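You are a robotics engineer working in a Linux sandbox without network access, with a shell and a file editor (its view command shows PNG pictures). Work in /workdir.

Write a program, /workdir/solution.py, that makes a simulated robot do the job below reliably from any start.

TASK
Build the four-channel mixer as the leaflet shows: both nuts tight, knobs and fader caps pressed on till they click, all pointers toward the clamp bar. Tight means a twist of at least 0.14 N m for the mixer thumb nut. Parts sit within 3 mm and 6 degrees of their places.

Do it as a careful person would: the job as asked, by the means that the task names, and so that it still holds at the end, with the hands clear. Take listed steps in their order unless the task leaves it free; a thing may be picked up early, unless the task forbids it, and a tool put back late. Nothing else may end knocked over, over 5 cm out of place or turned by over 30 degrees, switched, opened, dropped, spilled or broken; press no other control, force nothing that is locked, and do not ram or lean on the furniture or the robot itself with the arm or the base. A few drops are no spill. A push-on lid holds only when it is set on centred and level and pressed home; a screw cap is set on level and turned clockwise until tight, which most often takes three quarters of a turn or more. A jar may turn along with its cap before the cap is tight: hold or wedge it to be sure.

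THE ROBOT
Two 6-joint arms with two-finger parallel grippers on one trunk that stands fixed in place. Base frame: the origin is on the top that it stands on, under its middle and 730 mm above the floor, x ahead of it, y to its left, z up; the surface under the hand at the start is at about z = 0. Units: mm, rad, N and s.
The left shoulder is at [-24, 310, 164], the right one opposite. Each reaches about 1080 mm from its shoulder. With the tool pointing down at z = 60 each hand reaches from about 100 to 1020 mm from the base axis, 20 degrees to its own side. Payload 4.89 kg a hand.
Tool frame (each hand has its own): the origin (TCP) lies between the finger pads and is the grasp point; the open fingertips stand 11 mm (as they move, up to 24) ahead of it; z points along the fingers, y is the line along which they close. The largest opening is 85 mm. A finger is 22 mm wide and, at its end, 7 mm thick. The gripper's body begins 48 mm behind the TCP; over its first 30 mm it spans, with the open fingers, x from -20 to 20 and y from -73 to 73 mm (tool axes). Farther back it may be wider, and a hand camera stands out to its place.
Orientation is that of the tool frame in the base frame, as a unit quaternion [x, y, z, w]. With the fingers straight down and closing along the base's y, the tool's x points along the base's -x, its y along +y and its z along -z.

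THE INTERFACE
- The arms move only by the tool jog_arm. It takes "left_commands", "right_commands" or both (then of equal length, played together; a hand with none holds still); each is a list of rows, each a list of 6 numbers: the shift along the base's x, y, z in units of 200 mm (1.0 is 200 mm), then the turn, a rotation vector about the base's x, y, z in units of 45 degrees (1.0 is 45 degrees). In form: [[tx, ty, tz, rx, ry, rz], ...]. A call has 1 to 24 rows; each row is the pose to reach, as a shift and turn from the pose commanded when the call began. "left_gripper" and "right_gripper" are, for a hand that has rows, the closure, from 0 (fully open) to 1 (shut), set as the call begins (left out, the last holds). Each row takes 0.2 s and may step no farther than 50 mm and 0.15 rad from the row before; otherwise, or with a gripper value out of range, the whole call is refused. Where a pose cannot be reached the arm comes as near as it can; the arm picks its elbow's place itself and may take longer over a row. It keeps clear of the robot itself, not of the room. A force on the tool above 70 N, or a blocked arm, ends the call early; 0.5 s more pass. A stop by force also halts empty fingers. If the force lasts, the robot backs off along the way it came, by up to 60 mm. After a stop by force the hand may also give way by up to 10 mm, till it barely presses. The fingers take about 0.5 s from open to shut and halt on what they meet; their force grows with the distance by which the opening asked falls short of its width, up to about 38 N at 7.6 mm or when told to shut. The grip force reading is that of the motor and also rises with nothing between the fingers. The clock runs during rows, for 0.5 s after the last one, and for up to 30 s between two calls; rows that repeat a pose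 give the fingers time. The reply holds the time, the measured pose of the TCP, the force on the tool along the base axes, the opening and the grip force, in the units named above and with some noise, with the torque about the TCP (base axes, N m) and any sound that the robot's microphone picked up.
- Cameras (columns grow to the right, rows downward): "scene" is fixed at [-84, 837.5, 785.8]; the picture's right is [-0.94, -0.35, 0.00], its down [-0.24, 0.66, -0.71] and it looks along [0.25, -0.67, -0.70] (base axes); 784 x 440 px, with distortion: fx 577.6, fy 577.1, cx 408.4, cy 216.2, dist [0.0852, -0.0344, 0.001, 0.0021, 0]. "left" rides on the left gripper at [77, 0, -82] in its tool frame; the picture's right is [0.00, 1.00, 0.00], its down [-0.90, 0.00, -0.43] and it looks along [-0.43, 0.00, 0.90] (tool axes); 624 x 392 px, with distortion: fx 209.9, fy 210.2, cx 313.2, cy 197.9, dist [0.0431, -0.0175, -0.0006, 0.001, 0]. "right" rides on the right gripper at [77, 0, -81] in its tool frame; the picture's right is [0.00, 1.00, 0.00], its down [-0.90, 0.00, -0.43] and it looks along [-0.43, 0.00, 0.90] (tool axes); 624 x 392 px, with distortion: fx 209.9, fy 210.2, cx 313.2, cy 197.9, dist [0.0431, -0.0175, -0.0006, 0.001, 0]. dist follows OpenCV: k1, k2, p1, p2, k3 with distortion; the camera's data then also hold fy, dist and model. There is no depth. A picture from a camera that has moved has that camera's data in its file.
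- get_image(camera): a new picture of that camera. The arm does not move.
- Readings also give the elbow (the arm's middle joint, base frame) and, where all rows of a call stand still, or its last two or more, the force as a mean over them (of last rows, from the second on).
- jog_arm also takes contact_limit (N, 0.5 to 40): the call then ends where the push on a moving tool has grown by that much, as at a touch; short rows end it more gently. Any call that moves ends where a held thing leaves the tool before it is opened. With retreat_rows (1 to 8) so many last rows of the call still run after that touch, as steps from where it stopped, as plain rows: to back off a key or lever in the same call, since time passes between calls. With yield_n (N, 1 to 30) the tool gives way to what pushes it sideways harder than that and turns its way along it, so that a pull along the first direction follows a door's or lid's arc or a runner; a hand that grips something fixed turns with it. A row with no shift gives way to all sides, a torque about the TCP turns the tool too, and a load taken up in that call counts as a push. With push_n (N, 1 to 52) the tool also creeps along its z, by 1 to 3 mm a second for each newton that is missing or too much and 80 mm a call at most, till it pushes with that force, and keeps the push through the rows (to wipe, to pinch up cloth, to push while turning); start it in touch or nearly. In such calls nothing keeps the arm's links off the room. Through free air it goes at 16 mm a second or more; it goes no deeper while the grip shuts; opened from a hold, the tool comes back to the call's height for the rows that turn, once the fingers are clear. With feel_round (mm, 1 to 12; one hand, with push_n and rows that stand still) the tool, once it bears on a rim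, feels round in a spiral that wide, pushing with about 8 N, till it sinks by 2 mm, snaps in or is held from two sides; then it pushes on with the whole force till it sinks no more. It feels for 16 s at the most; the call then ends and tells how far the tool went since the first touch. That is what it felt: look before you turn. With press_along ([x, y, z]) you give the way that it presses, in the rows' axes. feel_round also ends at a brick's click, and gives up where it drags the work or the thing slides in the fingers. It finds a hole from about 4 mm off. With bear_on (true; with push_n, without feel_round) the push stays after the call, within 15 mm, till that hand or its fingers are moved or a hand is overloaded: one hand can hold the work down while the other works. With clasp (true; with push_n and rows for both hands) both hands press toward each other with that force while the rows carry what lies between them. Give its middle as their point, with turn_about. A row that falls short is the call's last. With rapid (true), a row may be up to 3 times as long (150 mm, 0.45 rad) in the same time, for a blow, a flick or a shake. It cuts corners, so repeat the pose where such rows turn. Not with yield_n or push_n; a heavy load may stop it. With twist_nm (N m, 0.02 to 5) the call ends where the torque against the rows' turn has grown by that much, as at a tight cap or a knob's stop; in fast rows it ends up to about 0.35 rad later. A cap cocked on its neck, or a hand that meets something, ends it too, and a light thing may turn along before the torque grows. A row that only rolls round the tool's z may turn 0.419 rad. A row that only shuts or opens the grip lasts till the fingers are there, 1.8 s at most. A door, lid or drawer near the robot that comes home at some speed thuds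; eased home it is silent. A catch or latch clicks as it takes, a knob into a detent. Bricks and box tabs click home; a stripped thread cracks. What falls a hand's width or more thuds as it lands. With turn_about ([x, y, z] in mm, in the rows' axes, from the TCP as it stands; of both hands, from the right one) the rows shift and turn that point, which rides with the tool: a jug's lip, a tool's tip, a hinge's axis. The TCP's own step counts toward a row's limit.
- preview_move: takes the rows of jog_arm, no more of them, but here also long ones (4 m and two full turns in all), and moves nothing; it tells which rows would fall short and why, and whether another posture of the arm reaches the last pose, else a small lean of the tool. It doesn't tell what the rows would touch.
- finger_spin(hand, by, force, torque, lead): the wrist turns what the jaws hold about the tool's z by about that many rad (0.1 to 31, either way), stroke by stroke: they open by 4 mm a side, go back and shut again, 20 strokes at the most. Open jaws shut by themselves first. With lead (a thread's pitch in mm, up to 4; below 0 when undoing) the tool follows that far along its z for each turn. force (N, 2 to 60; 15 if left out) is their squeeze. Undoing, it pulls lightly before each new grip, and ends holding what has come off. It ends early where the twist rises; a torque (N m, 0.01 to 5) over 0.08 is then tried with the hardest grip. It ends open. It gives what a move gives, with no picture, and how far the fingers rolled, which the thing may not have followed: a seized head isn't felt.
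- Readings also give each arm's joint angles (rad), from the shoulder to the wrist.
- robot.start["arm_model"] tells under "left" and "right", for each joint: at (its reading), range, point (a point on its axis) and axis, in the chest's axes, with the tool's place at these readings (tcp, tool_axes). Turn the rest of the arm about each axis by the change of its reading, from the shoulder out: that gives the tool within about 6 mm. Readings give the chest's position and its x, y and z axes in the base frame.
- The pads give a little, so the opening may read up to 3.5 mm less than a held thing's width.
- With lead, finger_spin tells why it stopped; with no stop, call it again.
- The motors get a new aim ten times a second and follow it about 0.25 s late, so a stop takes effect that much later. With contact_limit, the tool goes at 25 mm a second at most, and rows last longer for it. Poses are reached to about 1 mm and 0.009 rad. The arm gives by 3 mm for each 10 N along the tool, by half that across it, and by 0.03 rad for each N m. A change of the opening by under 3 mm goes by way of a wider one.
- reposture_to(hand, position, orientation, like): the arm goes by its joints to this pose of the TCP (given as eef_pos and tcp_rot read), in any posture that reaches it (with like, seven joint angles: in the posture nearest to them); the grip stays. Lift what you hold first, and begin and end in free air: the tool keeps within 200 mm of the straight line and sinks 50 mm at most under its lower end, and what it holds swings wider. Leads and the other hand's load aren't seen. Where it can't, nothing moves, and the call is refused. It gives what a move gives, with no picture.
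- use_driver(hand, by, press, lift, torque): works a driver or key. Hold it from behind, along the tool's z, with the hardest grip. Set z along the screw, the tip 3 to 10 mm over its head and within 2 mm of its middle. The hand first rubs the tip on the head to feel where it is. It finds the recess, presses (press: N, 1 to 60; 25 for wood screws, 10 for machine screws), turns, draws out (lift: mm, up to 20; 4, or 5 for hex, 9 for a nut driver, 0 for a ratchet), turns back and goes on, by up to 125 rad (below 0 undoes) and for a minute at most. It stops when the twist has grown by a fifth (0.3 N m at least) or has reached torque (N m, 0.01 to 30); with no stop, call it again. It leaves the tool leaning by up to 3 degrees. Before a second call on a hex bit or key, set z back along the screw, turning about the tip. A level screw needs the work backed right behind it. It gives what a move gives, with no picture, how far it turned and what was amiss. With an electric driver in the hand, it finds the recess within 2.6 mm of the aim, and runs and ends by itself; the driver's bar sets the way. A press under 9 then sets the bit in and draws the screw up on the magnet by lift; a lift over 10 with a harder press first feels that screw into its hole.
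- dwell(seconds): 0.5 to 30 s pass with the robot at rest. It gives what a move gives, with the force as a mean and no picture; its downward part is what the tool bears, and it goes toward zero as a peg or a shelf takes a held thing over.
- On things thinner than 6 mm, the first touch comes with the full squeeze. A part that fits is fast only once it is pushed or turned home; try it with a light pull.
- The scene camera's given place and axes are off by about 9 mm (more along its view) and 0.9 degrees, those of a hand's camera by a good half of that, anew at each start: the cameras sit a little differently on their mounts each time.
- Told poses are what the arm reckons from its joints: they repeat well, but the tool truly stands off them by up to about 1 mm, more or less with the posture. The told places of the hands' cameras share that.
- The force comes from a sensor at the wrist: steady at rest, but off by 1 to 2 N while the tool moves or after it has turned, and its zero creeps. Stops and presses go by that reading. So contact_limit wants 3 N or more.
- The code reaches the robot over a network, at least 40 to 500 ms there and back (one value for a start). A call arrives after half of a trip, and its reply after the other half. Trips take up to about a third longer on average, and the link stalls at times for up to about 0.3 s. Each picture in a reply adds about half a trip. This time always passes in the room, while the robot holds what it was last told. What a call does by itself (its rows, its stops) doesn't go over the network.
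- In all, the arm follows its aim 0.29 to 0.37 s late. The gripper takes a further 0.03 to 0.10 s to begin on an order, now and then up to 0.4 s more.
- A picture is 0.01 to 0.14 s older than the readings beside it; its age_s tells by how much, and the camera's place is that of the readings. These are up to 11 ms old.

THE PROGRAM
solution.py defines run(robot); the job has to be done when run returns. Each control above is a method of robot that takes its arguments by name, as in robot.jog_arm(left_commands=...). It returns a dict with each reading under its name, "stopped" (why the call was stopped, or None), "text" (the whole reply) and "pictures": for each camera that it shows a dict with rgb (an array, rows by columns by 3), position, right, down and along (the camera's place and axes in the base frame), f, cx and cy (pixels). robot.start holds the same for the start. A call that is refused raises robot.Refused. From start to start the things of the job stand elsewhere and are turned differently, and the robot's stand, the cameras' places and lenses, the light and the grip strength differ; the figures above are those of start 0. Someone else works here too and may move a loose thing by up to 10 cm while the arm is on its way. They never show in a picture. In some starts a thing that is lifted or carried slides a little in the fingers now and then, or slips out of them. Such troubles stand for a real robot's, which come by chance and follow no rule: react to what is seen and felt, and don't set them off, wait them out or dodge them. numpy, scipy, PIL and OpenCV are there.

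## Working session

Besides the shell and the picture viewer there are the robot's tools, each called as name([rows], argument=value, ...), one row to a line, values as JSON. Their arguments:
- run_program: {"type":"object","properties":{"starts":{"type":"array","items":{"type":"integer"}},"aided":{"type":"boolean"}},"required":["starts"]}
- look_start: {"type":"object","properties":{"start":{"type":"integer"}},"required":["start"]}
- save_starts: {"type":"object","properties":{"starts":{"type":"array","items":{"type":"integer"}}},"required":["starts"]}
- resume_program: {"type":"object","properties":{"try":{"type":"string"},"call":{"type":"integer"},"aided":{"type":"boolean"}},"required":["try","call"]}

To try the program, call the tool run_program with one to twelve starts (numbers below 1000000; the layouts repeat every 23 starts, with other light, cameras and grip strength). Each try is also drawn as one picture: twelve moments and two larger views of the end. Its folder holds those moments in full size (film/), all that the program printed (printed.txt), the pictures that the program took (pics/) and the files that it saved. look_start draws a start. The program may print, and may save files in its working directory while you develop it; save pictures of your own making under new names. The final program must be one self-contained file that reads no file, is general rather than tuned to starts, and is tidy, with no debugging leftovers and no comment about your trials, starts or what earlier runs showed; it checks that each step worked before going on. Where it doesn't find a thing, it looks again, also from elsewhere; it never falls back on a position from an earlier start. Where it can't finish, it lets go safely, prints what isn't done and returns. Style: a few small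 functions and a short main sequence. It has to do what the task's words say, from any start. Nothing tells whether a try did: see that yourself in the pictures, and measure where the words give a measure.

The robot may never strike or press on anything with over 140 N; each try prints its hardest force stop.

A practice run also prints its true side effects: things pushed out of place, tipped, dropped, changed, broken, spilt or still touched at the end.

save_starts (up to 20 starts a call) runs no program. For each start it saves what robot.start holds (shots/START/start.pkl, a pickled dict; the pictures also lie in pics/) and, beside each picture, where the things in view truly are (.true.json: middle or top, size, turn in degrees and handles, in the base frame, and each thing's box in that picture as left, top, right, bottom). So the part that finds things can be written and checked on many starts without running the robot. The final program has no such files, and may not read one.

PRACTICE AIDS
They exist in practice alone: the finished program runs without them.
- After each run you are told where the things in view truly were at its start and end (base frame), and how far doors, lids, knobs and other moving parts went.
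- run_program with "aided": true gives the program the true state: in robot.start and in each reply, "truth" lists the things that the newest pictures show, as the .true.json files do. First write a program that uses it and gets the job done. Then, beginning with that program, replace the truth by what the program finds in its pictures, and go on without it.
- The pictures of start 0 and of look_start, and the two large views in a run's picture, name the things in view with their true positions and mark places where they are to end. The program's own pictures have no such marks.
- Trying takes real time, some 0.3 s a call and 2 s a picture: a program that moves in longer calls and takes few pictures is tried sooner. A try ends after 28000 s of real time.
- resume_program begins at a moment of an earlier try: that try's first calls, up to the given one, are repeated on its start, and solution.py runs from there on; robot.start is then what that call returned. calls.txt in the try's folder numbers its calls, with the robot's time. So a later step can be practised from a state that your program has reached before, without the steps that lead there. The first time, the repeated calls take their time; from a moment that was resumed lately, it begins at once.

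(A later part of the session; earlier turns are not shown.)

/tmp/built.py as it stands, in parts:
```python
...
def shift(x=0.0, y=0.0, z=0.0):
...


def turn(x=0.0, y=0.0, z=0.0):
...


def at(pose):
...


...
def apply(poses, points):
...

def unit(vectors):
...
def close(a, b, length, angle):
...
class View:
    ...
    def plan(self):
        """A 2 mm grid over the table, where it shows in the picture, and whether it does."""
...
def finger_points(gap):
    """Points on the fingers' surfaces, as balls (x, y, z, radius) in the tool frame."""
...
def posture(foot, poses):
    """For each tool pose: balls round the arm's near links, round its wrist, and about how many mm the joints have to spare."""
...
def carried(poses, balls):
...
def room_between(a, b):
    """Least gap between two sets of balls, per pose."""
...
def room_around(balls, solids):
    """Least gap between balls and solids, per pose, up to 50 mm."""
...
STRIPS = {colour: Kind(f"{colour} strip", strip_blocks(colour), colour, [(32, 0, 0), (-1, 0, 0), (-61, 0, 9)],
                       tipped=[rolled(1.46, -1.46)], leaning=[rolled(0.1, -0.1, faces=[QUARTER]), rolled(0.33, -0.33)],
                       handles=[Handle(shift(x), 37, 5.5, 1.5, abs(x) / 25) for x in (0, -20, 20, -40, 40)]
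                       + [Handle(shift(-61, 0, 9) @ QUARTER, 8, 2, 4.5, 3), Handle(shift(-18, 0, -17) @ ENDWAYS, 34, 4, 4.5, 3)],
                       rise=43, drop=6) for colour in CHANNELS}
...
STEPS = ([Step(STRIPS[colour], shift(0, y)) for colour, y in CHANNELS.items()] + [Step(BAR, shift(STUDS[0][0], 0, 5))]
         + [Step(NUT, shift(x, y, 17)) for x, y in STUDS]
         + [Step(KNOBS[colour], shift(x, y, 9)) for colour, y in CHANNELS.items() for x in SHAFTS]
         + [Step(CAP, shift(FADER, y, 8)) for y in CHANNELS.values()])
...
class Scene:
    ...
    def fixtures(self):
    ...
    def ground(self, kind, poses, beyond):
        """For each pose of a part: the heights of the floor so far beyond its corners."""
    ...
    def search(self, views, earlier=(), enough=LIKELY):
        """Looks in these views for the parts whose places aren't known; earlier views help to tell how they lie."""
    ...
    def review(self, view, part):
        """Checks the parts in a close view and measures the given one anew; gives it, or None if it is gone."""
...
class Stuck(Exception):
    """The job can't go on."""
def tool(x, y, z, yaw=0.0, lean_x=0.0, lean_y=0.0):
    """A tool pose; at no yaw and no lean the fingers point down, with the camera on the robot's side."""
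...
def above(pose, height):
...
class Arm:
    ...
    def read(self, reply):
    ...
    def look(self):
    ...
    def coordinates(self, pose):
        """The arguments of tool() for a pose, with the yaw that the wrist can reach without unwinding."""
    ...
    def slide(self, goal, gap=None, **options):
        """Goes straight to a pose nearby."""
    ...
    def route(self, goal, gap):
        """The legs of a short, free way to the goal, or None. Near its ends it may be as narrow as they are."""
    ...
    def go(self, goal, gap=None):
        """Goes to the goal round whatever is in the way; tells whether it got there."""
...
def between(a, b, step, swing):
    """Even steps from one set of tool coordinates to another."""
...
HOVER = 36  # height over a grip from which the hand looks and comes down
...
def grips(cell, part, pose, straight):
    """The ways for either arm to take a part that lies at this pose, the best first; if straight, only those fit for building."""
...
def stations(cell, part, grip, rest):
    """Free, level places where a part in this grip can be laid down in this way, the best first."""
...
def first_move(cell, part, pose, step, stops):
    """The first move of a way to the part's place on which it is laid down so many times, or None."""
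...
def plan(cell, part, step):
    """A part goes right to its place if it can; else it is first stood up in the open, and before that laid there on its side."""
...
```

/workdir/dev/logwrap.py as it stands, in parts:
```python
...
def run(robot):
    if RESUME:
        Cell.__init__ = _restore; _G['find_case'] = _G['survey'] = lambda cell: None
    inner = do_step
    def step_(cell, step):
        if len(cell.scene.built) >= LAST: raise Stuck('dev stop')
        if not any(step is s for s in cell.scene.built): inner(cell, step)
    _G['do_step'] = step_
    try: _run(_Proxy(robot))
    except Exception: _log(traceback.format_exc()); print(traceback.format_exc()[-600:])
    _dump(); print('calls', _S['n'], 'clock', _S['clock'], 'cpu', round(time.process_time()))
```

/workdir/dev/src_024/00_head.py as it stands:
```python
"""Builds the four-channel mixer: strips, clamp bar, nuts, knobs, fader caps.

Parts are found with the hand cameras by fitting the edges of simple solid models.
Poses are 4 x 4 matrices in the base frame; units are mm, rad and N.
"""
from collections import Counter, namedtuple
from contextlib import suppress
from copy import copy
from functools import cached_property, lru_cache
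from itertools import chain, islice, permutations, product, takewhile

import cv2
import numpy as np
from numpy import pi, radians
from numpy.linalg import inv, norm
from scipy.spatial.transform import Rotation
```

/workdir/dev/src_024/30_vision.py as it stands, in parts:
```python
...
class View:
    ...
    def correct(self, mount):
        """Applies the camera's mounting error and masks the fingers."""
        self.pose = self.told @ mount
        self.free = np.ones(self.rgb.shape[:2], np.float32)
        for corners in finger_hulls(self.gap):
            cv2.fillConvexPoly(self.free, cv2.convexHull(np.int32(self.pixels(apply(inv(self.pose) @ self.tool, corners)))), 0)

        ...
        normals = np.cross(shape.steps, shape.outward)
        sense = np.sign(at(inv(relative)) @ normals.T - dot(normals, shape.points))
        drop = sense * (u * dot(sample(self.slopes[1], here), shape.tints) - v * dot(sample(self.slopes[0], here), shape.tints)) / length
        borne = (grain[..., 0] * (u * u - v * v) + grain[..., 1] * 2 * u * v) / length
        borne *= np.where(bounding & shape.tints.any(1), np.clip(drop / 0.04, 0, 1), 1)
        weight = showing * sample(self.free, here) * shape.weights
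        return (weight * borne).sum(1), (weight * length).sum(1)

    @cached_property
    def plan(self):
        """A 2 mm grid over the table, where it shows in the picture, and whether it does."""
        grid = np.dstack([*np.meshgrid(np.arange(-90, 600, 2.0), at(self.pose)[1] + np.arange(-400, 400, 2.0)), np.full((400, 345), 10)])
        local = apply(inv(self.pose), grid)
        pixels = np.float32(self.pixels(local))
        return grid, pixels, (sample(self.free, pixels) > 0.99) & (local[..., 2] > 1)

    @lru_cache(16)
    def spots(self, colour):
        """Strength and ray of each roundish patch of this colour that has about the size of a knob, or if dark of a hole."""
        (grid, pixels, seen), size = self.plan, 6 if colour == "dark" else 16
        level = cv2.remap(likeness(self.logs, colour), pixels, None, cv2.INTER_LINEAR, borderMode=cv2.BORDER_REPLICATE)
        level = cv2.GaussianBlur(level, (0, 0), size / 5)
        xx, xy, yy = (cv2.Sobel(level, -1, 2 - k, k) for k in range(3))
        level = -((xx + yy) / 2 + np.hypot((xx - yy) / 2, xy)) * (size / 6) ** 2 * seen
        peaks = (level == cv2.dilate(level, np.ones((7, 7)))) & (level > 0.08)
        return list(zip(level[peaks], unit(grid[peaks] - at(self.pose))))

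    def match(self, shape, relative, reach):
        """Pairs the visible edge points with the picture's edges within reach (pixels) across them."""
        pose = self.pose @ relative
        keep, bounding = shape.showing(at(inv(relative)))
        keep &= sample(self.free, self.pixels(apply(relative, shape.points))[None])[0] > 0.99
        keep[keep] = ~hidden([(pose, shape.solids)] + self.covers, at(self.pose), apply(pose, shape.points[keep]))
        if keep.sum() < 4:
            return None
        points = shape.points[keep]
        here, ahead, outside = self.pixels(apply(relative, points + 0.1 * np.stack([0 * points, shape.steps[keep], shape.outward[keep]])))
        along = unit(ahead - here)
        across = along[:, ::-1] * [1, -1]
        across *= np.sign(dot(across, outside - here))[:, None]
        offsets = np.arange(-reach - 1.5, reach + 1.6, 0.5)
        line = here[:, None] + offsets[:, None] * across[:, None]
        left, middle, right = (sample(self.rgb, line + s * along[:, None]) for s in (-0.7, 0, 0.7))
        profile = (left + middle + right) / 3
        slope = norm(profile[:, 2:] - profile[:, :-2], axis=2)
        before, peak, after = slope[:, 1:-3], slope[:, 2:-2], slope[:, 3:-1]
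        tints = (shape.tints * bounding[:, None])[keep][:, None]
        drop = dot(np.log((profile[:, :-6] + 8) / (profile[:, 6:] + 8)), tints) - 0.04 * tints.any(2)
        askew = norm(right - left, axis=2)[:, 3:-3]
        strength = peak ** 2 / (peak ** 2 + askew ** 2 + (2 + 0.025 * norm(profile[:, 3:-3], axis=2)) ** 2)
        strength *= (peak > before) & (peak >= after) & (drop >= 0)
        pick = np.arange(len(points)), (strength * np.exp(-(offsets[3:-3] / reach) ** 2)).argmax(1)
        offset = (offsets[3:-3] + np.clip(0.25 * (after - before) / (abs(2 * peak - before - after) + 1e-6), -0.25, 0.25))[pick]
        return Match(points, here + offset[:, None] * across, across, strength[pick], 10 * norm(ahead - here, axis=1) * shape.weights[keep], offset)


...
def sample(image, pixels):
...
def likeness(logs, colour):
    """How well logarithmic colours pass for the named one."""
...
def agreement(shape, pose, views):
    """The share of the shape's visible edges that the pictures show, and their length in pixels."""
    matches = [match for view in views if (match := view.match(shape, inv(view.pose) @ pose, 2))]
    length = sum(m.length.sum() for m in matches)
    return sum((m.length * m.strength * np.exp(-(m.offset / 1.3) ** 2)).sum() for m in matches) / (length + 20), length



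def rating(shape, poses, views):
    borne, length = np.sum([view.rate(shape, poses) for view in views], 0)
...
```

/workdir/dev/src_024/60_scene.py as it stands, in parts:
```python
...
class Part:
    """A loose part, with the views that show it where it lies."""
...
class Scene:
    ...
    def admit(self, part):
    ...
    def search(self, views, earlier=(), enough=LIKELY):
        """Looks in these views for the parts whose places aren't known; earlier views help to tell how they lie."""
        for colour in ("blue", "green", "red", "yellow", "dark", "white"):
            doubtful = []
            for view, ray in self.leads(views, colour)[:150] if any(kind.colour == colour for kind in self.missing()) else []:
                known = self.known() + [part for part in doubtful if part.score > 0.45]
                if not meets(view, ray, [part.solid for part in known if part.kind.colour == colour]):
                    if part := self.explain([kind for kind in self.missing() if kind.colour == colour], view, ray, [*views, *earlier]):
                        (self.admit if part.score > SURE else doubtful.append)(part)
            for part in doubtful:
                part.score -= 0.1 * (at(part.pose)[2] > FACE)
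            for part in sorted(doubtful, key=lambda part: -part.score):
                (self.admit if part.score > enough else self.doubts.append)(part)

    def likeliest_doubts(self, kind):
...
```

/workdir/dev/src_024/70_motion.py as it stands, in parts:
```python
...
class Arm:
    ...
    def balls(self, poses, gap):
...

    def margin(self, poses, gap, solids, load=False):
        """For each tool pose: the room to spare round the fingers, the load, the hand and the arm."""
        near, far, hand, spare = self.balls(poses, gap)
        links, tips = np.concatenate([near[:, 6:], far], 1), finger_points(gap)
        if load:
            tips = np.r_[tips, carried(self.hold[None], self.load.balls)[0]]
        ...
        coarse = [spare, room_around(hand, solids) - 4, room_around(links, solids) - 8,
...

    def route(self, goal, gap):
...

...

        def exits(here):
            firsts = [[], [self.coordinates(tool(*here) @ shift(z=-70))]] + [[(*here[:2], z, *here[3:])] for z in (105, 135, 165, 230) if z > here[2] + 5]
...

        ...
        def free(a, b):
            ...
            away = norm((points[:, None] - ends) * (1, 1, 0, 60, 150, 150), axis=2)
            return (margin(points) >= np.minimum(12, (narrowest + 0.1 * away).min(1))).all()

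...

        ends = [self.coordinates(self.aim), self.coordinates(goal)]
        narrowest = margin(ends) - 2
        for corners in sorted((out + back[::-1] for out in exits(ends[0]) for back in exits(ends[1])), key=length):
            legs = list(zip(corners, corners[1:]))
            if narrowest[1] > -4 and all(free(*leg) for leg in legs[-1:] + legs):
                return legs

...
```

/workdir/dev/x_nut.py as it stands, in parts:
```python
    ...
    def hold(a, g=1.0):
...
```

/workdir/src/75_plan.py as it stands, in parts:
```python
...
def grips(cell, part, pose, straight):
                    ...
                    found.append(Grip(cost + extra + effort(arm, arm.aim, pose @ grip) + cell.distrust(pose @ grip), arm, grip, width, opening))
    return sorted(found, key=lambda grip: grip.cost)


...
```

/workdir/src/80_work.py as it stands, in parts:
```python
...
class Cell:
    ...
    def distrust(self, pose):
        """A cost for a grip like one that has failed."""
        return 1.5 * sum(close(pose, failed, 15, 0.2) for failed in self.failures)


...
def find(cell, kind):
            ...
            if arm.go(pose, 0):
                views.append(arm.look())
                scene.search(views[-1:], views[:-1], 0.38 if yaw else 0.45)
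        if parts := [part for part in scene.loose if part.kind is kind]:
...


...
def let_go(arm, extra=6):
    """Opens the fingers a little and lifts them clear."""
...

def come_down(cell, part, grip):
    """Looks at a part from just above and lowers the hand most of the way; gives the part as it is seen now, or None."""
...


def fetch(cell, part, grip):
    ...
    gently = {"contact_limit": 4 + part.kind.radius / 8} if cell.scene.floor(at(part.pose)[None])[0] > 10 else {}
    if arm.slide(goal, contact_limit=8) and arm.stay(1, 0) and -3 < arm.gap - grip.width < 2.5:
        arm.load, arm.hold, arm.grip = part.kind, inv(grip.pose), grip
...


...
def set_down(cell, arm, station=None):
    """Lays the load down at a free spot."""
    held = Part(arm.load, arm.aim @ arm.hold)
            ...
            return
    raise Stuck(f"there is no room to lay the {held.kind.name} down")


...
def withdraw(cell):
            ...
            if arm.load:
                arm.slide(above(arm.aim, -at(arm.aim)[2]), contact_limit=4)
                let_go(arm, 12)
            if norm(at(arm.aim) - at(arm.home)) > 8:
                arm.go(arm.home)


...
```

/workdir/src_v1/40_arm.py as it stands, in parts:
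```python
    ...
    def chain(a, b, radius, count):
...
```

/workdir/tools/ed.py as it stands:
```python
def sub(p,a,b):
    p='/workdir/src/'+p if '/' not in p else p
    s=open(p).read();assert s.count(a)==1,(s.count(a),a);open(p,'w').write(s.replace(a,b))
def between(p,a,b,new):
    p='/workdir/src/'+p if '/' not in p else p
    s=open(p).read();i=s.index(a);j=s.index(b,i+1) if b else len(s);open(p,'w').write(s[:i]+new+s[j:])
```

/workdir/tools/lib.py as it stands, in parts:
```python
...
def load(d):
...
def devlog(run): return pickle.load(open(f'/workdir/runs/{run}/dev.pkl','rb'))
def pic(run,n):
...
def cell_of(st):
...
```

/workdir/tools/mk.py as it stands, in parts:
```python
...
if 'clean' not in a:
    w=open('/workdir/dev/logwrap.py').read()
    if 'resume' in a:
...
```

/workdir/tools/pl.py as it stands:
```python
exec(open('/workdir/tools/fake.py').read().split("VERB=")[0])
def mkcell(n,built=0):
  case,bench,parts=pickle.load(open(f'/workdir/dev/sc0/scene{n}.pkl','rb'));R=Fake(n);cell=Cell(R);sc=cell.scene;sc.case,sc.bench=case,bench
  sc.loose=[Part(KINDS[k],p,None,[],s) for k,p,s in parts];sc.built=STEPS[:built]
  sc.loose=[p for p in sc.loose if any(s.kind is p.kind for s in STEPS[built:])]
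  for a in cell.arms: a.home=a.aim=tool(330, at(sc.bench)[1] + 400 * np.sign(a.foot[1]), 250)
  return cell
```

```bash
cd /workdir && cat > /tmp/d2.py <<'E'
exec(open('/workdir/tools/lib.py').read())
def trial(run,n,start,goal,kind,partpose,gap):
    st=devlog(run)[0][n]['state'];cell=cell_of(st);arm=cell.arms[0];sc=cell.scene
    part=min((p for p in sc.loose if p.kind is kind),key=lambda p:norm(at(p.pose)-at(start)));sc.loose.remove(part)
    arm.aim=start;arm.load=kind;arm.hold=inv(above(start,-36))@part.pose;arm.gap=gap
    goal=above(goal@inv(arm.hold),20)
    legs=arm.route(goal,gap)
    for a,b in legs:
        P=np.array([tool(*p) for p in between(a,b,12,0.08)]);near=posture(arm.foot,P)[0]
        print(np.round(b,2),room_between(carried(P@arm.hold,kind.balls),near).round())
    return cell
st=devlog('025_start18')[0][69]['state'];print(st['arms'][0]['foot'])
start=shift(0.2,0.5,0)@st['arms'][0]['aim']
trial('025_start18',69,start,shift(148.3,115,33.6)@turn(z=radians(-91)),STRIPS['green'],None,36.7)
E
python /tmp/d2.py; sed -n 140,156p runs/020_start3/log.txt | cut -c1-200; grep -n -B3 -A3 "out of reach" runs/025_start13/log.txt | cut -c1-330
```

```text
   # sits_right OK E(-0.6 -0.0 -0.0 y0.6 T0) 
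   # build_in OK 
=== STEP 2 green strip call 84 t 165.1
   # plan green strip [207.6 478.6 34.0 y165 t0] s0.70 E(-0.4 -0.4 0.0 y0.1 T0) left w37 o49 c1.1 [216.2 476.3 49.5 y-15 t30] -> [246.9 -182.0 42.9 y-91 t0] (5s cpu)
85 174s r fetch>come_down>go>go g=0.0 n=11 [330.2 -368.1 249.5 y0 t0] gap 0.0 F [-3.1, 6.2, -5.7] Tz -0.02 
86 175s l fetch>come_down>go g=49.0 n=5 [216.1 477.0 85.1 y-15 t30] gap 48.7 F [-0.5, -1.3, -1.7] Tz -0.06 
87 PIC left fetch>come_down
   # admit green strip [207.5 478.6 34.0 y165 t0] s0.70 E(-0.5 -0.4 0.0 y0.2 T0) 
   # review green strip [207.6 478.6 34.0 y165 t0] s0.70 E(-0.4 -0.4 0.0 y0.1 T0) -> True missing [] 
88 178s l fetch>come_down n=1 [216.9 476.3 71.3 y-15 t30] gap 48.7 F [-0.4, -2.3, -1.2] Tz -0.14 
89 180s l fetch contact_limit=8 n=2 [216.3 476.6 49.2 y-15 t30] gap 48.7 F [-0.1, 0.4, -1.1] Tz 0.03 
90 181s l fetch g=0.0 n=1 [216.4 476.6 49.4 y-15 t30] gap 36.9 F [-0.8, 0.3, -0.6] Tz 0.01 
91 182s l fetch n=2 [216.3 476.1 85.7 y-15 t30] gap 36.9 F [0.2, 0.4, -1.6] Tz 0.01 
   # fetch OK 
92 190s l set_down>go n=24 [248.0 -154.9 108.4 y89 t30] gap 37.5 F [-0.3, 5.7, 4.8] Tz 0.11 the left upper arm leant on something, up to 14 N
93 192s l set_down>go n=2 [247.8 -172.0 78.4 y89 t30] gap 37.5 F [0.2, 5.0, 4.8] Tz 0.06 
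94 PIC left set_down
305-   # build_in OK 
306-=== STEP 7 red knob call 196 t 509.8
307-   # plan red knob [187.6 -417.2 8.5 y179 t0] s0.66 E(far) right w15.2 o27.2 c1.9 [192.3 -406.2 29.0 y67 t45] -> [262.6 -193.9 17.8 y-165 t0] (3s cpu)
308:197 517s r fetch>come_down>go g=27.2 n=14 [193.6 -400.1 65.3 y67 t45] gap 27.6 F [-0.5, 4.4, -5.1] Tz 0.16 right hand out of reach, approached as far as the arm can: row 13 (row 13: the arm would meet the robot's body; short by 6.0 mm and 0.017 rad) | head pan, tilt: [-0.044, 1.155]
309-   # fetch FAILED 
310-   # plan red knob [187.6 -417.2 8.5 y179 t0] s0.66 E(far) right w15.2 o27.2 c1.5 [198.7 -412.8 29.0 y22 t45] -> [262.6 -193.9 17.8 y-165 t0] (3s cpu)
311-198 522s r fetch>come_down>go g=27.2 n=6 [199.2 -413.2 65.6 y22 t45] gap 27.6 F [0.4, 3.5, -2.5] Tz 0.28 head pan, tilt: [-0.044, 1.155]Traceback (most recent call last):
  File "/tmp/d2.py", line 12, in <module>
    st=devlog('025_start18')[0][69]['state'];print(st['arms'][0]['foot'])
       ~~~~~~~~~~~~~~~~~~~~~~~~^^^^
KeyError: 69
```

```bash
cd /workdir && cat > /tmp/d2.py <<'E'
exec(open('/workdir/tools/lib.py').read())
def trial(run,k):
    st=devlog(run)[1][k];cell=cell_of(st);sc=cell.scene;step=STEPS[k]
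    part=[p for p in sc.loose if p.kind is step.kind][0]
    m=plan(cell,part,step);arm=m.grip.arm;kind=part.kind;print(arm.foot,at(part.pose@m.grip.pose),at(m.station.pose))
    sc.loose.remove(part)
    arm.aim=above(part.pose@m.grip.pose,36);arm.load=kind;arm.hold=inv(m.grip.pose);arm.gap=gap=37
    t=time.time();legs=arm.route(above(m.station.pose@m.grip.pose,20),gap);print(time.time()-t)
    for a,b in legs:
        P=np.array([tool(*p) for p in between(a,b,12,0.08)]);near=posture(arm.foot,P)[0]
        print(np.round(b,2),room_between(carried(P@arm.hold,kind.balls),near).round())
    return cell
trial('025_start18',2);trial('020_start3',2)
E
python /tmp/d2.py
```

```text
[ 60.  419.9 164.1] [251.1  429.77  58.49] [148.34 115.05  33.57]
0.8063449859619141
[251.1  429.77 230.     0.51  -0.25   0.46] [35. 29. 24. 21. 19. 17. 16. 15. 17. 19. 24. 29.]
[148.17 106.1   69.06  -1.59   0.52  -0.01] [ 23.  17.  12.   7.   4.   1.  -1.  -2.  -2.  -0.   2.   4.   7.  11.  16.  22.  28.  35.  42.  50.  58.  66.  74.  82.  91.  99. 108. 116. 125. 134. 142. 151. 159. 168. 177. 186. 195. 203.]
[ 60.  420.1 164. ] [216.22 476.26  49.49] [ 246.91 -182.     42.87]
2.805877685546875
[216.22 476.26 165.    -0.26   0.13   0.51] [65. 57. 51. 45. 41. 37. 34.]
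[ 247.74 -138.07  138.99    1.55   -0.52    0.01] [ 28.  23.  19.  13.   9.   8.   8.   5.   5.   7.  10.  11.  14.  18.  20.  25.  31.  40.  50.  61.  73.  87. 100. 115. 129. 144. 159. 174. 189. 202. 215. 228. 239. 249. 258. 267. 275. 285. 294.
 303. 303. 303. 303. 303. 302. 302. 302. 302. 302. 302. 301. 301.]
[ 247.08 -173.06   78.36    1.55   -0.52    0.01] [301. 301. 301. 300. 300. 300.]
```

```bash
cd /workdir && python - <<'E'
exec(open('tools/ed.py').read())
f='src/70_motion.py'
between_=between
s=open(f).read()
a=s.index('    def margin(self, poses, gap, solids, load=False):');b=s.index('        def exits(here):')
s=s[:a]+'''    def margins(self, poses, gap, solids, load=False):
        """For each tool pose, a row each: the room to spare round the fingers and the load, in the joints, and round the hand and the arm."""
        near, far, hand, spare = self.balls(poses, gap)
        links, tips = np.concatenate([near[:, 6:], far], 1), finger_points(gap)
        if load:
            tips = np.r_[tips, carried(self.hold[None], self.load.balls)[0]]
        tips, other = carried(poses, tips), np.concatenate(self.other.balls(self.other.home[None], 50)[:3], 1)
        front = np.concatenate([hand, tips[:, 1::5]], 1)
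        coarse = [spare, room_around(hand, solids) - 4, room_around(links, solids) - 8,
                  room_between(front, near) - 28, room_between(np.concatenate([links, front], 1), other) - 32]
        return np.vstack([room_around(tips, solids) - 1.2, 2 * np.array(coarse)])

    def margin(self, poses, gap, solids):
        return self.margins(poses, gap, solids).min(0)

    def route(self, goal, gap):
        """The legs of a short, free way to the goal, or None. Near its ends it may be as narrow as they are."""
        solids, gaps = self.scene.solids(), {round(self.gap), round(gap)}

        def margins(points):
            return np.min([self.margins(np.array([tool(*point) for point in points]), width, solids, self.load) for width in gaps], 0)

'''+s[b:]
open(f,'w').write(s)
sub(f,'return (margin(points) >= np.minimum(12, (narrowest + 0.1 * away).min(1))).all()','return (margins(points) >= np.minimum(12, (narrowest[:, None] + 0.1 * away).min(2))).all()')
sub(f,'''        narrowest = margin(ends) - 2
''','''        room = margins(ends)
        narrowest = np.minimum(room, room.min(0).clip(0)) - 2
''')
sub(f,'if narrowest[1] > -4 and all(','if room[:, 1].min() > -2 and all(')
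sub('src/80_work.py','-3 < arm.gap - grip.width < 2.5','-3 < arm.gap - grip.width < 4')
sub('src/80_work.py','''        """A cost for a grip like one that has failed."""
        return 1.5 * sum(close(pose, failed, 15, 0.2) for failed in self.failures)
''','''        """A cost for a grip like one that has failed; infinite after three failures."""
        count = sum(close(pose, failed, 15, 0.2) for failed in self.failures)
        return 1.5 * count if count < 3 else np.inf
''')
sub('src/75_plan.py','''    return sorted(found, key=lambda grip: grip.cost)
''','''    return sorted((grip for grip in found if grip.cost < np.inf), key=lambda grip: grip.cost)
''')
E
python /tmp/d2.py; cat tools/inv.py | head -40; cat > /tmp/d3.py <<'E'
exec(open('/workdir/tools/lib.py').read())
import tracemalloc,resource
print('rss',resource.getrusage(0).ru_maxrss//1024)
run='025_start16';P=devlog(run)[0]
tracemalloc.start()
v=pic(run,106);print('view',tracemalloc.get_traced_memory())
for n in (106,108,110,112):
    v=pic(run,n);cell=cell_of(v.state);sc=cell.scene;tracemalloc.reset_peak();t=time.time()
    g=[p for p in sc.loose if p.kind is STRIPS['green']]
    if g: sc.review(v,g[0])
    else: sc.search([v])
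    print(n,np.array(tracemalloc.get_traced_memory())/1e6,time.time()-t)
print('rss',resource.getrusage(0).ru_maxrss//1024)
E
python /tmp/d3.py
```

```text
[ 60.  419.9 164.1] [251.1  429.77  58.49] [148.34 115.05  33.57]
1.0965869426727295
[281.71 446.74 155.12   0.51  -0.25   0.46] [41. 41. 43. 46. 50. 54.]
[148.17 106.1  105.    -1.59   0.52  -0.01] [ 49.  45.  41.  37.  34.  32.  30.  29.  29.  29.  30.  31.  34.  36.  40.  43.  48.  52.  57.  63.  68.  74.  81.  87.  94. 101. 108. 116. 123. 130. 137. 145. 152. 160. 168. 175. 183. 190.]
[148.17 106.1   69.06  -1.59   0.52  -0.01] [194. 198. 203.]
[ 60.  420.1 164. ] [216.22 476.26  49.49] [ 246.91 -182.     42.87]
3.541818618774414
[250.04 467.27 146.12  -0.26   0.13   0.51] [68. 65. 63. 62. 62. 63.]
[ 247.08 -173.06  165.      1.55   -0.52    0.01] [ 59.  53.  48.  44.  42.  41.  38.  37.  38.  40.  41.  43.  46.  48.  50.  55.  61.  68.  77.  87.  98. 110. 122. 135. 149. 163. 177. 191. 206. 220. 233. 245. 257. 267. 276. 285. 293. 301. 301.
 301. 301. 301. 301. 301. 301. 301. 300. 300. 300. 300. 300. 300. 299. 299.]
[ 247.08 -173.06   78.36    1.55   -0.52    0.01] [299. 300. 300. 300. 300. 300. 300. 300.]
exec(open('/workdir/tools/lib.py').read())
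CAL,TR=pickle.load(open('dev/cal.pkl','rb'))
for s in map(int,sys.argv[1:]):
  L=load(SURV[s]);sc=Scene();t0=time.time();M={};msg=''
  c=spot_case(sc,mkview([l for l in L if l[0]=='first'][0]))
  if c is None or norm(at(c)[:2]-(293,CY[s]))>15: msg+=' FIRST %s'%(c is not None and at(c))
  for side in('left','right'):
    V=[mkview(l) for l in L if l[0]=='cal' and l[1]==side];S=[spot_case(sc,v) for v in V]
    if any(x is None for x in S): msg+=' unseen %s'%[x is None for x in S]
    case,M[side]=solve_mount(sc,[v for v,x in zip(V,S) if x is not None],[x for x in S if x is not None])
    d=norm(at(M[side])-at(CAL[s,side][1]))
    if d>0.5: msg+=' mount %.1f'%d
  sc.case,sc.bench=case,above(case,-FACE);t1=time.time()
  V=[mkview(l,M[l[1]]) for l in L if l[0]=='survey']
  sc.bench=fit(Shape([BOARD],6),sc.bench,[v.among([(sc.case,CASE_HULL)]) for v in V],[2,2,0,0,0,.005])
  sc.search(V)
  for p in sc.loose:
    e=compare(p.kind,p.pose,TR[s])
    if e is None:
      if p.kind is not CAP or p.score<0.45: msg+='\n    ? %s %.2f %s'%(p.kind.name,p.score,at(p.pose).round())
    elif norm(e[:3])>3 or abs(e[3])>15 or abs(e[4]-e[5])>(8 if p.kind.radius<20 else 2.5) or p.score<.42: msg+='\n    %s %.2f %s'%(p.kind.name,p.score,e.round(1))
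  pickle.dump((sc.case,sc.bench,[(p.kind.name,p.pose,p.score) for p in sc.loose]),open(f'dev/scene{s}.pkl','wb'))
  print(s,'t',round(t1-t0),round(time.time()-t1),(at(sc.bench)[:2]-(293,CY[s])).round(1),np.degrees(heading(sc.bench)).round(2),[k.name for k in sc.missing().elements()] or '',msg,flush=True)
rss 82
view (15417982, 20355070)
106 [20.03 33.76] 0.7417993545532227
108 [ 40.01 128.92] 3.660609006881714
110 [ 59.98 100.42] 1.798159122467041
112 [79.95 96.31] 1.7056174278259277
rss 226
```

```bash
cd /workdir && python - <<'E'
exec(open('tools/ed.py').read())
f='src/30_vision.py'
s=open(f).read()
a=s.index('    @cached_property\n    def plan(self):');b=s.index('    def match(self, shape')
s=s[:a]+'''    def spots(self, colour):
        """Strength and ray of each roundish patch of this colour that has about the size of a knob, or if dark of a hole."""
        if colour not in self.spotted:
            grid = np.dstack([*np.meshgrid(np.arange(-90, 600, 2.0), at(self.pose)[1] + np.arange(-400, 400, 2.0)), np.full((400, 345), 10)])
            local, size = apply(inv(self.pose), grid), 6 if colour == "dark" else 16
            pixels = np.float32(self.pixels(local))
            level = cv2.remap(likeness(self.logs, colour), pixels, None, cv2.INTER_LINEAR, borderMode=cv2.BORDER_REPLICATE)
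            level = cv2.GaussianBlur(level, (0, 0), size / 5)
            xx, xy, yy = (cv2.Sobel(level, -1, 2 - k, k) for k in range(3))
            level = -((xx + yy) / 2 + np.hypot((xx - yy) / 2, xy)) * (size / 6) ** 2 * (sample(self.free, pixels) > 0.99) * (local[..., 2] > 1)
            peaks = (level == cv2.dilate(level, np.ones((7, 7)))) & (level > 0.08)
            self.spotted[colour] = list(zip(level[peaks], unit(grid[peaks] - at(self.pose))))
        return self.spotted[colour]

'''+s[b:]
open(f,'w').write(s)
sub(f,'        self.pose = self.told @ mount\n','        self.pose, self.spotted = self.told @ mount, {}\n')
sub(f,'/ (length + 20), length\n\n\n\n','/ (length + 20), length\n\n\n')
sub('src/00_head.py','from functools import cached_property, lru_cache','from functools import lru_cache')
sub('src/60_scene.py','''                (self.admit if part.score > enough else self.doubts.append)(part)
''','''                if part.score > enough:
                    self.admit(part)
                else:
                    self.doubts.append(Part(part.kind, part.pose, score=part.score))
''')
sub('src/80_work.py','''                views.append(arm.look())
                scene.search(views[-1:], views[:-1],''','''                views = views[-9:] + [arm.look()]
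                scene.search(views[-1:], views[:-1],''')
sub('dev/logwrap.py',"'cpu', round(time.process_time()))","'cpu', round(time.process_time()), 'MB', __import__('resource').getrusage(0).ru_maxrss // 1024)")
E
python /tmp/d3.py; python tools/mk.py resume 025_start18 2 last 4
```

```text
rss 82
view (15417938, 20355026)
106 [15.47 33.1 ] 0.8988049030303955
108 [ 30.9  119.82] 3.9175913333892822
110 [46.32 86.76] 2.389329671859741
112 [61.74 79.43] 1.7576014995574951
rss 218
call 67
1552 lines
```

resume_program(try="025_start18", call=75, aided=true)

```text
start 18: the program ran to its end; ended at 203 s after 21 calls; force stops 0; side effects: none; picture: runs/026_start18/film.png
truly, at the start (base frame, mm): red channel strip middle [293.0, 331.0, 35.0], turned -88.0 degrees; yellow channel strip middle [293.0, 195.0, 35.0], turned -91.0 degrees; green channel strip middle [243.0, 425.0, 35.0], turned -61.0 degrees; blue channel strip middle [293.0, 263.0, 35.0], turned -92.0 degrees; clamp bar middle [217.0, -230.0, 14.0], turned -90.0 degrees; mixer thumb nut middle [333.0, -227.0, 16.0], turned -70.0 degrees; mixer thumb nut middle [282.0, -363.0, 16.0], turned -30.0 degrees; red mixer knob middle [450.0, -381.0, 9.0], turned 64.0 degrees; red mixer knob middle [216.0, -390.0, 8.0], turned -7.0 degrees; yellow mixer knob middle [153.0, -299.0, 9.0], turned -154.0 degrees; yellow mixer knob middle [435.0, 8.0, 9.0], turned -99.0 degrees; green mixer knob middle [286.0, -306.0, 18.0], turned -102.0 degrees; green mixer knob middle [432.0, -114.0, 9.0], turned 98.0 degrees; blue mixer knob middle [141.0, -26.0, 9.0], turned -142.0 degrees; fader cap middle [182.0, -73.0, 7.0], turned -179.0 degrees; fader cap middle [326.0, -332.0, 16.0],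 turned 92.0 degrees
truly, at the end (base frame, mm): red channel strip middle [292.0, 89.0, 46.0], turned -90.0 degrees; yellow channel strip middle [292.0, 51.0, 46.0], turned -90.0 degrees; green channel strip middle [214.0, 357.0, 27.0], turned -127.0 degrees; blue channel strip middle [293.0, 263.0, 35.0], turned -92.0 degrees; clamp bar middle [217.0, -230.0, 14.0], turned -90.0 degrees; mixer thumb nut middle [333.0, -227.0, 16.0], turned -70.0 degrees; mixer thumb nut middle [282.0, -363.0, 16.0], turned -30.0 degrees; red mixer knob middle [450.0, -381.0, 9.0], turned 64.0 degrees; red mixer knob middle [216.0, -390.0, 8.0], turned -7.0 degrees; yellow mixer knob middle [153.0, -299.0, 9.0], turned -154.0 degrees; yellow mixer knob middle [435.0, 8.0, 9.0], turned -99.0 degrees; green mixer knob middle [286.0, -306.0, 18.0], turned -102.0 degrees; green mixer knob middle [432.0, -114.0, 9.0], turned 98.0 degrees; blue mixer knob middle [141.0, -26.0, 9.0], turned -142.0 degrees; fader cap middle [182.0, -73.0, 7.0], turned -179.0 degrees; fader cap middle [326.0, -332.0, 16.0], turned 92.0 degrees
Stopped: there is no room to lay the green strip down. Not done: green strip, blue strip, clamp bar, thumb nut, thumb nut, red knob, red knob, yellow knob, yellow knob, green knob, green knob, blue knob, blue knob, fader cap, fader cap, fader cap, fader cap.
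calls 88 clock 202.9 cpu 30 MB 279
```

```bash
cd /workdir && cat runs/026_start18/log.txt | cut -c1-250
```

```text
=== STEP 2 green strip call 67 t 0
   # plan green strip [243.3 425.4 43.0 y29 t0] s0.55  left w37 o49 c1.1 [251.1 429.8 58.5 y29 t30] -> [148.3 115.0 33.6 y-91 t0] (6s cpu)
68 154s l fetch>come_down>go g=49.0 n=5 [250.6 428.9 94.8 y29 t30] gap 49.7 F [0.1, 0.5, -0.2] Tz 0.04 
69 PIC left fetch>come_down
   # review green strip [243.3 425.4 43.0 y29 t0] s0.55 E(far) -> False missing ['green strip'] 
   # fetch FAILED 
   # route NONE [250.8 429.0 94.8 y29 t30] -> [250.8 429.0 170.0 y29 t0] 
70 156s l find>go g=0.0 n=4 [339.7 443.3 200.5 y0 t10] gap 0.0 F [-1.9, -0.2, -0.9] Tz -0.08 
71 PIC left find
72 159s l find>go g=0.0 n=5 [319.5 262.2 199.5 y-0 t15] gap 0.0 F [-1.5, -0.2, -1.4] Tz -0.08 
73 PIC left find
   # admit green strip [227.5 366.1 27.6 y-28 t84] s0.56 E(0.8 0.1 -0.3 y0.0 T83) 
74 163s l study>go g=0.0 n=6 [330.5 382.5 108.2 y-60 t26] gap 0.0 F [-3.7, -2.8, -0.8] Tz 0.03 
75 PIC left study
   # admit green strip [227.5 365.7 27.6 y-28 t84] s0.49 E(0.8 -0.3 -0.3 y0.0 T83) 
   # review green strip [227.5 366.1 27.6 y-28 t84] s0.56 E(0.8 0.1 -0.3 y0.0 T83) -> True missing [] 
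76 169s l study>go g=0.0 n=11 [228.5 323.9 96.0 y30 t26] gap 0.0 F [-0.8, 1.8, -0.4] Tz -0.04 
77 PIC left study
   # admit green strip [227.5 365.7 27.6 y-28 t84] s0.49 E(0.8 -0.3 -0.3 y0.0 T83) 
   # review green strip [227.5 365.7 27.6 y-28 t84] s0.49 E(0.8 -0.3 -0.3 y0.0 T83) -> True missing [] 
   # plan green strip [227.5 365.7 27.6 y-28 t84] s0.49 E(0.8 -0.3 -0.3 y0.0 T83) left w8 o20 c7.8 [190.4 411.5 46.6 y-121 t29] -> [148.3 115.0 33.6 y-91 t0] 
78 177s l fetch>come_down>go g=20.0 n=16 [197.4 410.9 89.5 y-121 t27] gap 20.0 F [-5.8, -4.3, -3.3] Tz -0.37 left hand out of reach, approached as far as the arm can: row 15 (row 15: the arm would meet the robot's body; short by 10.0 mm and 0.035 rad
   # fetch FAILED 
   # plan green strip [227.5 365.7 27.6 y-28 t84] s0.49 E(0.8 -0.3 -0.3 y0.0 T83) left w8 o14 c7.7 [192.3 415.2 42.2 y-124 t42] -> [148.3 115.0 33.6 y-91 t0] 
79 180s l fetch>come_down>go g=14.0 n=2 [191.6 415.4 78.1 y-124 t42] gap 14.0 F [-5.9, -4.5, -2.7] Tz -0.31 
80 PIC left fetch>come_down
   # admit green strip [227.3 365.5 27.6 y-28 t84] s0.55 E(0.6 -0.5 -0.3 y0.0 T83) 
   # review green strip [227.5 365.7 27.6 y-28 t84] s0.49 E(0.8 -0.3 -0.3 y0.0 T83) -> True missing [] 
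81 184s l fetch>come_down n=1 [192.1 414.9 64.0 y-124 t42] gap 14.0 F [-5.8, -5.1, -1.8] Tz -0.33 
82 186s l fetch contact_limit=8 n=2 [192.1 415.2 41.9 y-124 t42] gap 14.0 F [-0.5, 0.6, 0.5] Tz 0.01 
83 187s l fetch g=0.0 n=1 [192.3 415.4 42.1 y-124 t42] gap 10.8 F [0.3, 1.0, 0.7] Tz 0.1 
84 188s l fetch n=2 [191.8 414.7 77.4 y-124 t42] gap 8.1 F [-0.1, -0.4, -1.2] Tz -0.03 
   # fetch OK 
   # route NONE [192.1 415.0 78.2 y-124 t42] -> [137.9 169.4 82.5 y-174 t48] 
   # route NONE [192.1 415.0 78.2 y-124 t42] -> [137.9 169.4 82.5 y-174 t48] 
   # route NONE [192.1 415.0 78.2 y-124 t42] -> [150.7 93.0 82.5 y4 t48] 
   # route NONE [192.1 415.0 78.2 y-124 t42] -> [151.7 98.5 82.5 y13 t48] 
   # route NONE [192.1 415.0 78.2 y-124 t42] -> [175.0 218.3 52.9 y-178 t42] 
   # route NONE [192.1 415.0 78.2 y-124 t42] -> [112.9 94.8 52.8 y-1 t42] 
85 197s l withdraw contact_limit=4 n=4 [192.4 415.5 67.4 y-124 t42] gap 8.1 F [0.0, -0.4, 0.3] Tz 0.02 stopped in row 1 (left hand): the force on the tool changed by as much as was asked; the commanded pose now lies on the row's line, as far along as
86 198s l withdraw>let_go g=20.1 n=2 [192.4 415.4 67.8 y-124 t42] gap 20.5 F [0.1, 0.6, 0.2] Tz 0.03 
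87 200s l withdraw>let_go n=2 [192.3 415.2 104.1 y-124 t42] gap 20.5 F [0.3, 0.8, -0.5] Tz 0.03 
88 203s l withdraw>go n=12 [330.0 431.4 250.2 y1 t0] gap 20.5 F [3.6, 5.3, 1.6] Tz 0.2 
```

```bash
cd /workdir && cat > tools/mc2.py <<'E'
"""mc2.py KIND N SEED [tip]: planner + routes coverage over random poses"""
exec(open('/workdir/tools/pl.py').read())
name,N,seed=sys.argv[1],int(sys.argv[2]),int(sys.argv[3]);rng=np.random.default_rng(seed);tip='tip' in sys.argv
bad=0;T=[]
for i in range(N):
    n=int(rng.choice([0,0,0,5,6,8,9]));idx=int(rng.choice([j for j,s in enumerate(STEPS) if name in s.kind.name]));step=STEPS[idx];kind=step.kind
    cell=mkcell(n,idx);sc=cell.scene;sc.loose=[]
    while True:
        rest=kind.rests[int(rng.choice([j for j,r in enumerate(kind.rests) if r.handicap==0.03]))] if tip else kind.rests[0]
        P=rest.turns[rng.integers(len(rest.turns))].copy();P[:2,3]=rng.uniform((130,120),(400,540)) if name=='strip' else rng.uniform((60,-560),(495,120))
        g=sc.ground(kind,P[None],1)[0]
        if g.max()>10 or g.min()<-5 or (np.ptp(g)>1 and not kind.long): continue
        P[2,3]=0;P[2,3]=g.max()-apply(P,kind.shape.corners)[:,2].min()
        if room_around(carried(above(P,22)[None],kind.balls),sc.fixtures())[0]>12: break
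    if 'only' in sys.argv and i not in eval(sys.argv[-1]): continue
    part=Part(kind,P,rest);sc.loose=[part];t=time.time();hops=[];done=False
    for k in range(10):
        for a in cell.arms: a.aim,a.load,a.gap=a.home,None,0
        m=plan(cell,part,step)
        if not m: hops.append('NOPLAN');break
        arm=m.grip.arm;G=part.pose@m.grip.pose;tag='%s%s w%d c%.1f'%(arm.side[0],'' if m.station else '!',m.grip.width,m.grip.cost)
        if not arm.route(above(G,HOVER),m.grip.opening): hops.append(tag+' NOREACH');cell.failures.append(G);continue
        if m.grip.width:
            sc.loose=[];arm.aim,arm.load,arm.hold,arm.gap,arm.grip=above(G,HOVER),kind,inv(m.grip.pose),m.grip.width,m.grip
            if m.station is None and arm.route(above(sc.case@m.place@m.grip.pose,kind.rise),arm.gap): hops.append(tag);done=True;break
            held=Part(kind,arm.aim@arm.hold)
            st=next((p for p in chain([m.station] if m.station else [],(p for r in kind.rests[:1]+kind.sideways for p in stations(cell,held,m.grip,r)[:3])) if arm.route(above(p.pose@m.grip.pose,20),arm.gap)),None)
            if not st: hops.append(tag+' NOROUTE');sc.loose=[part];cell.failures+=[G]*3;continue
            part=st
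        else: part=m.station
        hops.append(tag);sc.loose=[part]
    T.append(time.time()-t);bad+=not done
    if not done or len(hops)>3 or any('NO' in h for h in hops): print(i,'ok ' if done else 'BAD',idx,'casey',CY[n],at(P).round(),'x',P[:3,0].round(1),'z',P[:3,2].round(1),hops,'%.0fs'%T[-1],flush=True)
print(name,'tip' if tip else '','bad',bad,'of',N,'time mean %.0f max %.0f'%(np.mean(T),max(T)))
E
(timeout 570 python tools/mc2.py strip 40 1 > /tmp/m5.txt 2>&1 &) ; timeout 570 python tools/mc2.py strip 30 2 tip > /tmp/m6.txt 2>&1; cat /tmp/m5.txt /tmp/m6.txt
```

```text
5 ok  0 casey -118 [390. 424.  34.] x [ 1.  -0.2  0. ] z [0. 0. 1.] ['l w8 c4.6 NOROUTE', 'l w8 c4.6 NOROUTE', 'l w8 c4.8', 'l w8 c4.2', 'l! w37 c0.8'] 33s
strip tip bad 0 of 30 time mean 4 max 16
```

```bash
cd /workdir && (timeout 570 python tools/mc2.py strip 100 3 tip > /tmp/m6.txt 2>&1 &); cat > /tmp/d4.py <<'E'
exec(open('/workdir/tools/lib.py').read())
run='026_start18';st=devlog(run)[0][80]['state'];cell=cell_of(st);sc=cell.scene;step=STEPS[2];arm=cell.arms[0]
part=[p for p in sc.loose if p.kind is step.kind][0]
for g in grips(cell,part,part.pose,False)[:12]:
    P=part.pose@g.pose;print(g.arm.side,g.width,'%.1f'%g.cost,np.round(arm.coordinates(P),2),[len(stations(cell,part,g,r)) for r in part.kind.rests[:2]])
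m=first_move(cell,part,part.pose,step,2);print(m and (m.grip.cost,m.grip.width))
sc.loose.remove(part);arm.load=part.kind;arm.hold=inv(above(arm.aim,-36))@part.pose;arm.gap=8
h=arm.coordinates(arm.aim);print(np.round(h,2))
for b in [(*h[:2],230,*h[3:]),arm.coordinates(arm.aim@shift(z=-70)),(320,h[1],200,h[3],0,0),(320,.6*h[1],130,h[3],0,0),(300,0,200,h[3],0,0)]:
    P=np.array([tool(*p) for p in np.linspace(h,b,12)]);print(np.round(b,1));print(arm.margins(P,8,sc.solids(),True).round()[[0,1,2,3,4]])
E
python /tmp/d4.py; cat /tmp/m5.txt
```

```text
left 34 5.4 [211.58 352.82  42.7   -0.45   0.33   0.42] [0, 7]
left 34 5.7 [211.58 352.82  42.7    2.69   0.33   0.42] [0, 6]
left 34 5.8 [213.37 352.01  41.69  -0.44   0.44   0.66] [0, 4]
left 34 6.2 [211.67 355.95  40.62  -0.41   0.19   0.48] [0, 8]
left 34 6.5 [211.67 355.95  40.62   2.73   0.19   0.48] [0, 6]
left 34 6.5 [212.93 355.36  40.04  -0.37   0.29   0.72] [0, 5]
left 34 7.3 [205.03 352.87  44.28  -0.49   0.47   0.34] [0, 5]
left 34 7.4 [209.98 358.88  40.23  -0.31   0.13   0.78] [0, 6]
left 8 7.5 [190.36 411.48  46.56  -2.12  -0.21   0.46] [5, 8]
left 8 7.6 [192.29 415.17  42.22  -2.16  -0.43   0.59] [8, 2]
left 34 7.7 [205.03 352.87  44.28   2.65   0.47   0.34] [0, 3]
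left 34 7.8 [209.98 358.88  40.23   2.83   0.13   0.78] [0, 2]
(np.float64(5.369047306915749), 34)
[191.83 415.62  78.09  -2.16  -0.43   0.59]
[191.8 415.6 230.   -2.2  -0.4   0.6]
[[  29.   30.   30.   32.   33.   36.   43.   49.   49.   49.   49.   49.]
 [   3.    3.    3.    3.    3.    3.    3.    3.    3.    3.    3.    3.]
 [  76.   80.   88.   92.   92.   92.   92.   92.   92.   92.   92.   92.]
 [  84.   84.   84.   84.   84.   84.   84.   84.   84.   84.   84.   84.]
 [   5.  -21.  -47.  -71.  -93. -112. -123. -122. -116. -106.  -98.  -83.]]
[229.6 442.9 130.3  -2.2  -0.4   0.6]
[[ 29.  33.  36.  39.  43.  46.  49.  49.  49.  49.  49.  49.]
 [  3.   4.   5.   6.   7.   8.   9.  10.  11.  12.  12.  13.]
 [ 76.  85.  92.  92.  92.  92.  92.  92.  91.  86.  81.  76.]
 [ 84.  84.  83.  74.  65.  56.  48.  39.  30.  22.  14.   6.]
 [  5.  -2.  -7. -12. -16. -19. -21. -22. -21. -20. -18. -14.]]
[320.  415.6 200.   -2.2   0.    0. ]
[[ 29.  34.  41.  49.  49.  49.  49.  49.  47.  38.  30.  21.]
 [  3.   8.  13.  20.  28.  37.  46.  57.  68.  80.  93. 106.]
 [ 76.  92.  92.  92.  92.  92.  92.  92.  92.  92.  92.  92.]
 [ 84.  84.  84.  84.  84.  84.  84.  84.  84.  84.  84.  84.]
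 [  5.  -4.  -6.  -1.   9.  26.  47.  72. 101. 131. 165. 199.]]
[320.  249.4 130.   -2.2   0.    0. ]
[[ 29.  18.  10.   8.   7.   8.   9.   8.  14.  20.  15.   6.]
 [  3.  22.  45.  72. 103. 138. 172. 180. 189. 200. 214. 231.]
 [ 76.  92.  92.  92.  92.  92.  92.  92.  92.  92.  92.  92.]
 [ 84.  84.  84.  84.  84.  84.  84.  84.  84.  84.  84.  84.]
 [  5.   4.  13.  32.  47.  65.  88. 116. 147. 182. 204. 201.]]
[300.    0.  200.   -2.2   0.    0. ]
[[ 29.  11.   1.  13.  24.  39.  39.  37.  49.  49.  49.  49.]
 [  3.  43.  95. 159. 202. 236. 277. 326. 385. 450. 514. 552.]
 [ 76.  92.  92.  92.  92.  92.  92.  92.  92.  92.  92.  92.]
 [ 84.  84.  84.  84.  84.  84.  84.  84.  84.  84.  84.  84.]
 [  5. -10.  -3.  14.  59. 122. 198. 205. 204. 203. 204. 206.]]
5 ok  0 casey -118 [390. 424.  34.] x [ 1.  -0.2  0. ] z [0. 0. 1.] ['l w8 c4.6 NOROUTE', 'l w8 c4.6 NOROUTE', 'l w8 c4.8', 'l w8 c4.2', 'l! w37 c0.8'] 33s
```

```bash
cd /workdir && python - <<'E'
exec(open('tools/ed.py').read())
f='src/80_work.py'
sub(f,'''def come_down(cell, part, grip):''','''def put_back(arm):
    """Lowers the load right where it is till it bears, and lets go."""
    arm.slide(above(arm.aim, -at(arm.aim)[2]), contact_limit=4)
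    let_go(arm, 12)


def come_down(cell, part, grip):''')
sub(f,'''    raise Stuck(f"there is no room to lay the {held.kind.name} down")
''','''    cell.failures += [above(arm.aim, -HOVER)] * 3
    put_back(arm)
''')
sub(f,'"""Lays the load down at a free spot."""','"""Lays the load down at a free spot; if this grip allows no way to one, puts it back."""')
sub(f,'''                arm.slide(above(arm.aim, -at(arm.aim)[2]), contact_limit=4)
                let_go(arm, 12)
''','''                put_back(arm)
''')
E
sleep 420; cat /tmp/m5.txt /tmp/m6.txt; pgrep -f mc2.py
```

```text
5 ok  0 casey -118 [390. 424.  34.] x [ 1.  -0.2  0. ] z [0. 0. 1.] ['l w8 c4.6 NOROUTE', 'l w8 c4.6 NOROUTE', 'l w8 c4.8', 'l w8 c4.2', 'l! w37 c0.8'] 33s
strip  bad 0 of 40 time mean 4 max 33
3 ok  3 casey -118 [246. 366.  19.] x [1.  0.2 0. ] z [-0.1  1.   0.1] ['l w0 c7.1', 'l w8 c5.6', 'l w8 c5.2', 'l! w37 c0.5'] 18s
14 ok  3 casey 82 [188. 481.  28.] x [-0.1 -1.   0. ] z [-1.   0.1  0.1] ['l w8 c5.4', 'l w8 c5.3', 'l w8 c5.3', 'r! w37 c0.8'] 26s
25 ok  1 casey -18 [287. 164.  28.] x [0.8 0.6 0. ] z [-0.6  0.8  0.1] ['r w8 c7.4 NOROUTE', 'l w8 c4.1', 'r w8 c5.8', 'r! w37 c0.6'] 9s
70 BAD 2 casey -18 [149. 524.  19.] x [-1.  -0.1  0. ] z [ 0.1 -1.   0.1] ['NOPLAN'] 12s
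72 BAD 1 casey 32 [185. 345.  28.] x [0.5 0.9 0. ] z [-0.9  0.5  0.1] ['NOPLAN'] 19s
76 ok  3 casey 82 [272. 531.  28.] x [0.9 0.4 0. ] z [-0.4  0.9  0.1] ['l w8 c6.3 NOREACH', 'l w8 c7.8 NOREACH', 'l w8 c9.3 NOREACH', 'l w8 c4.9 NOROUTE', 'l w34 c5.1', 'l w8 c4.6', 'l! w37 c0.8'] 25s
79 ok  2 casey 32 [202. 470.  28.] x [-0.1 -1.   0. ] z [-1.   0.1  0.1] ['l w8 c5.4', 'l w8 c5.3', 'l w8 c4.3', 'l! w37 c0.7'] 20s
7648
7651
```

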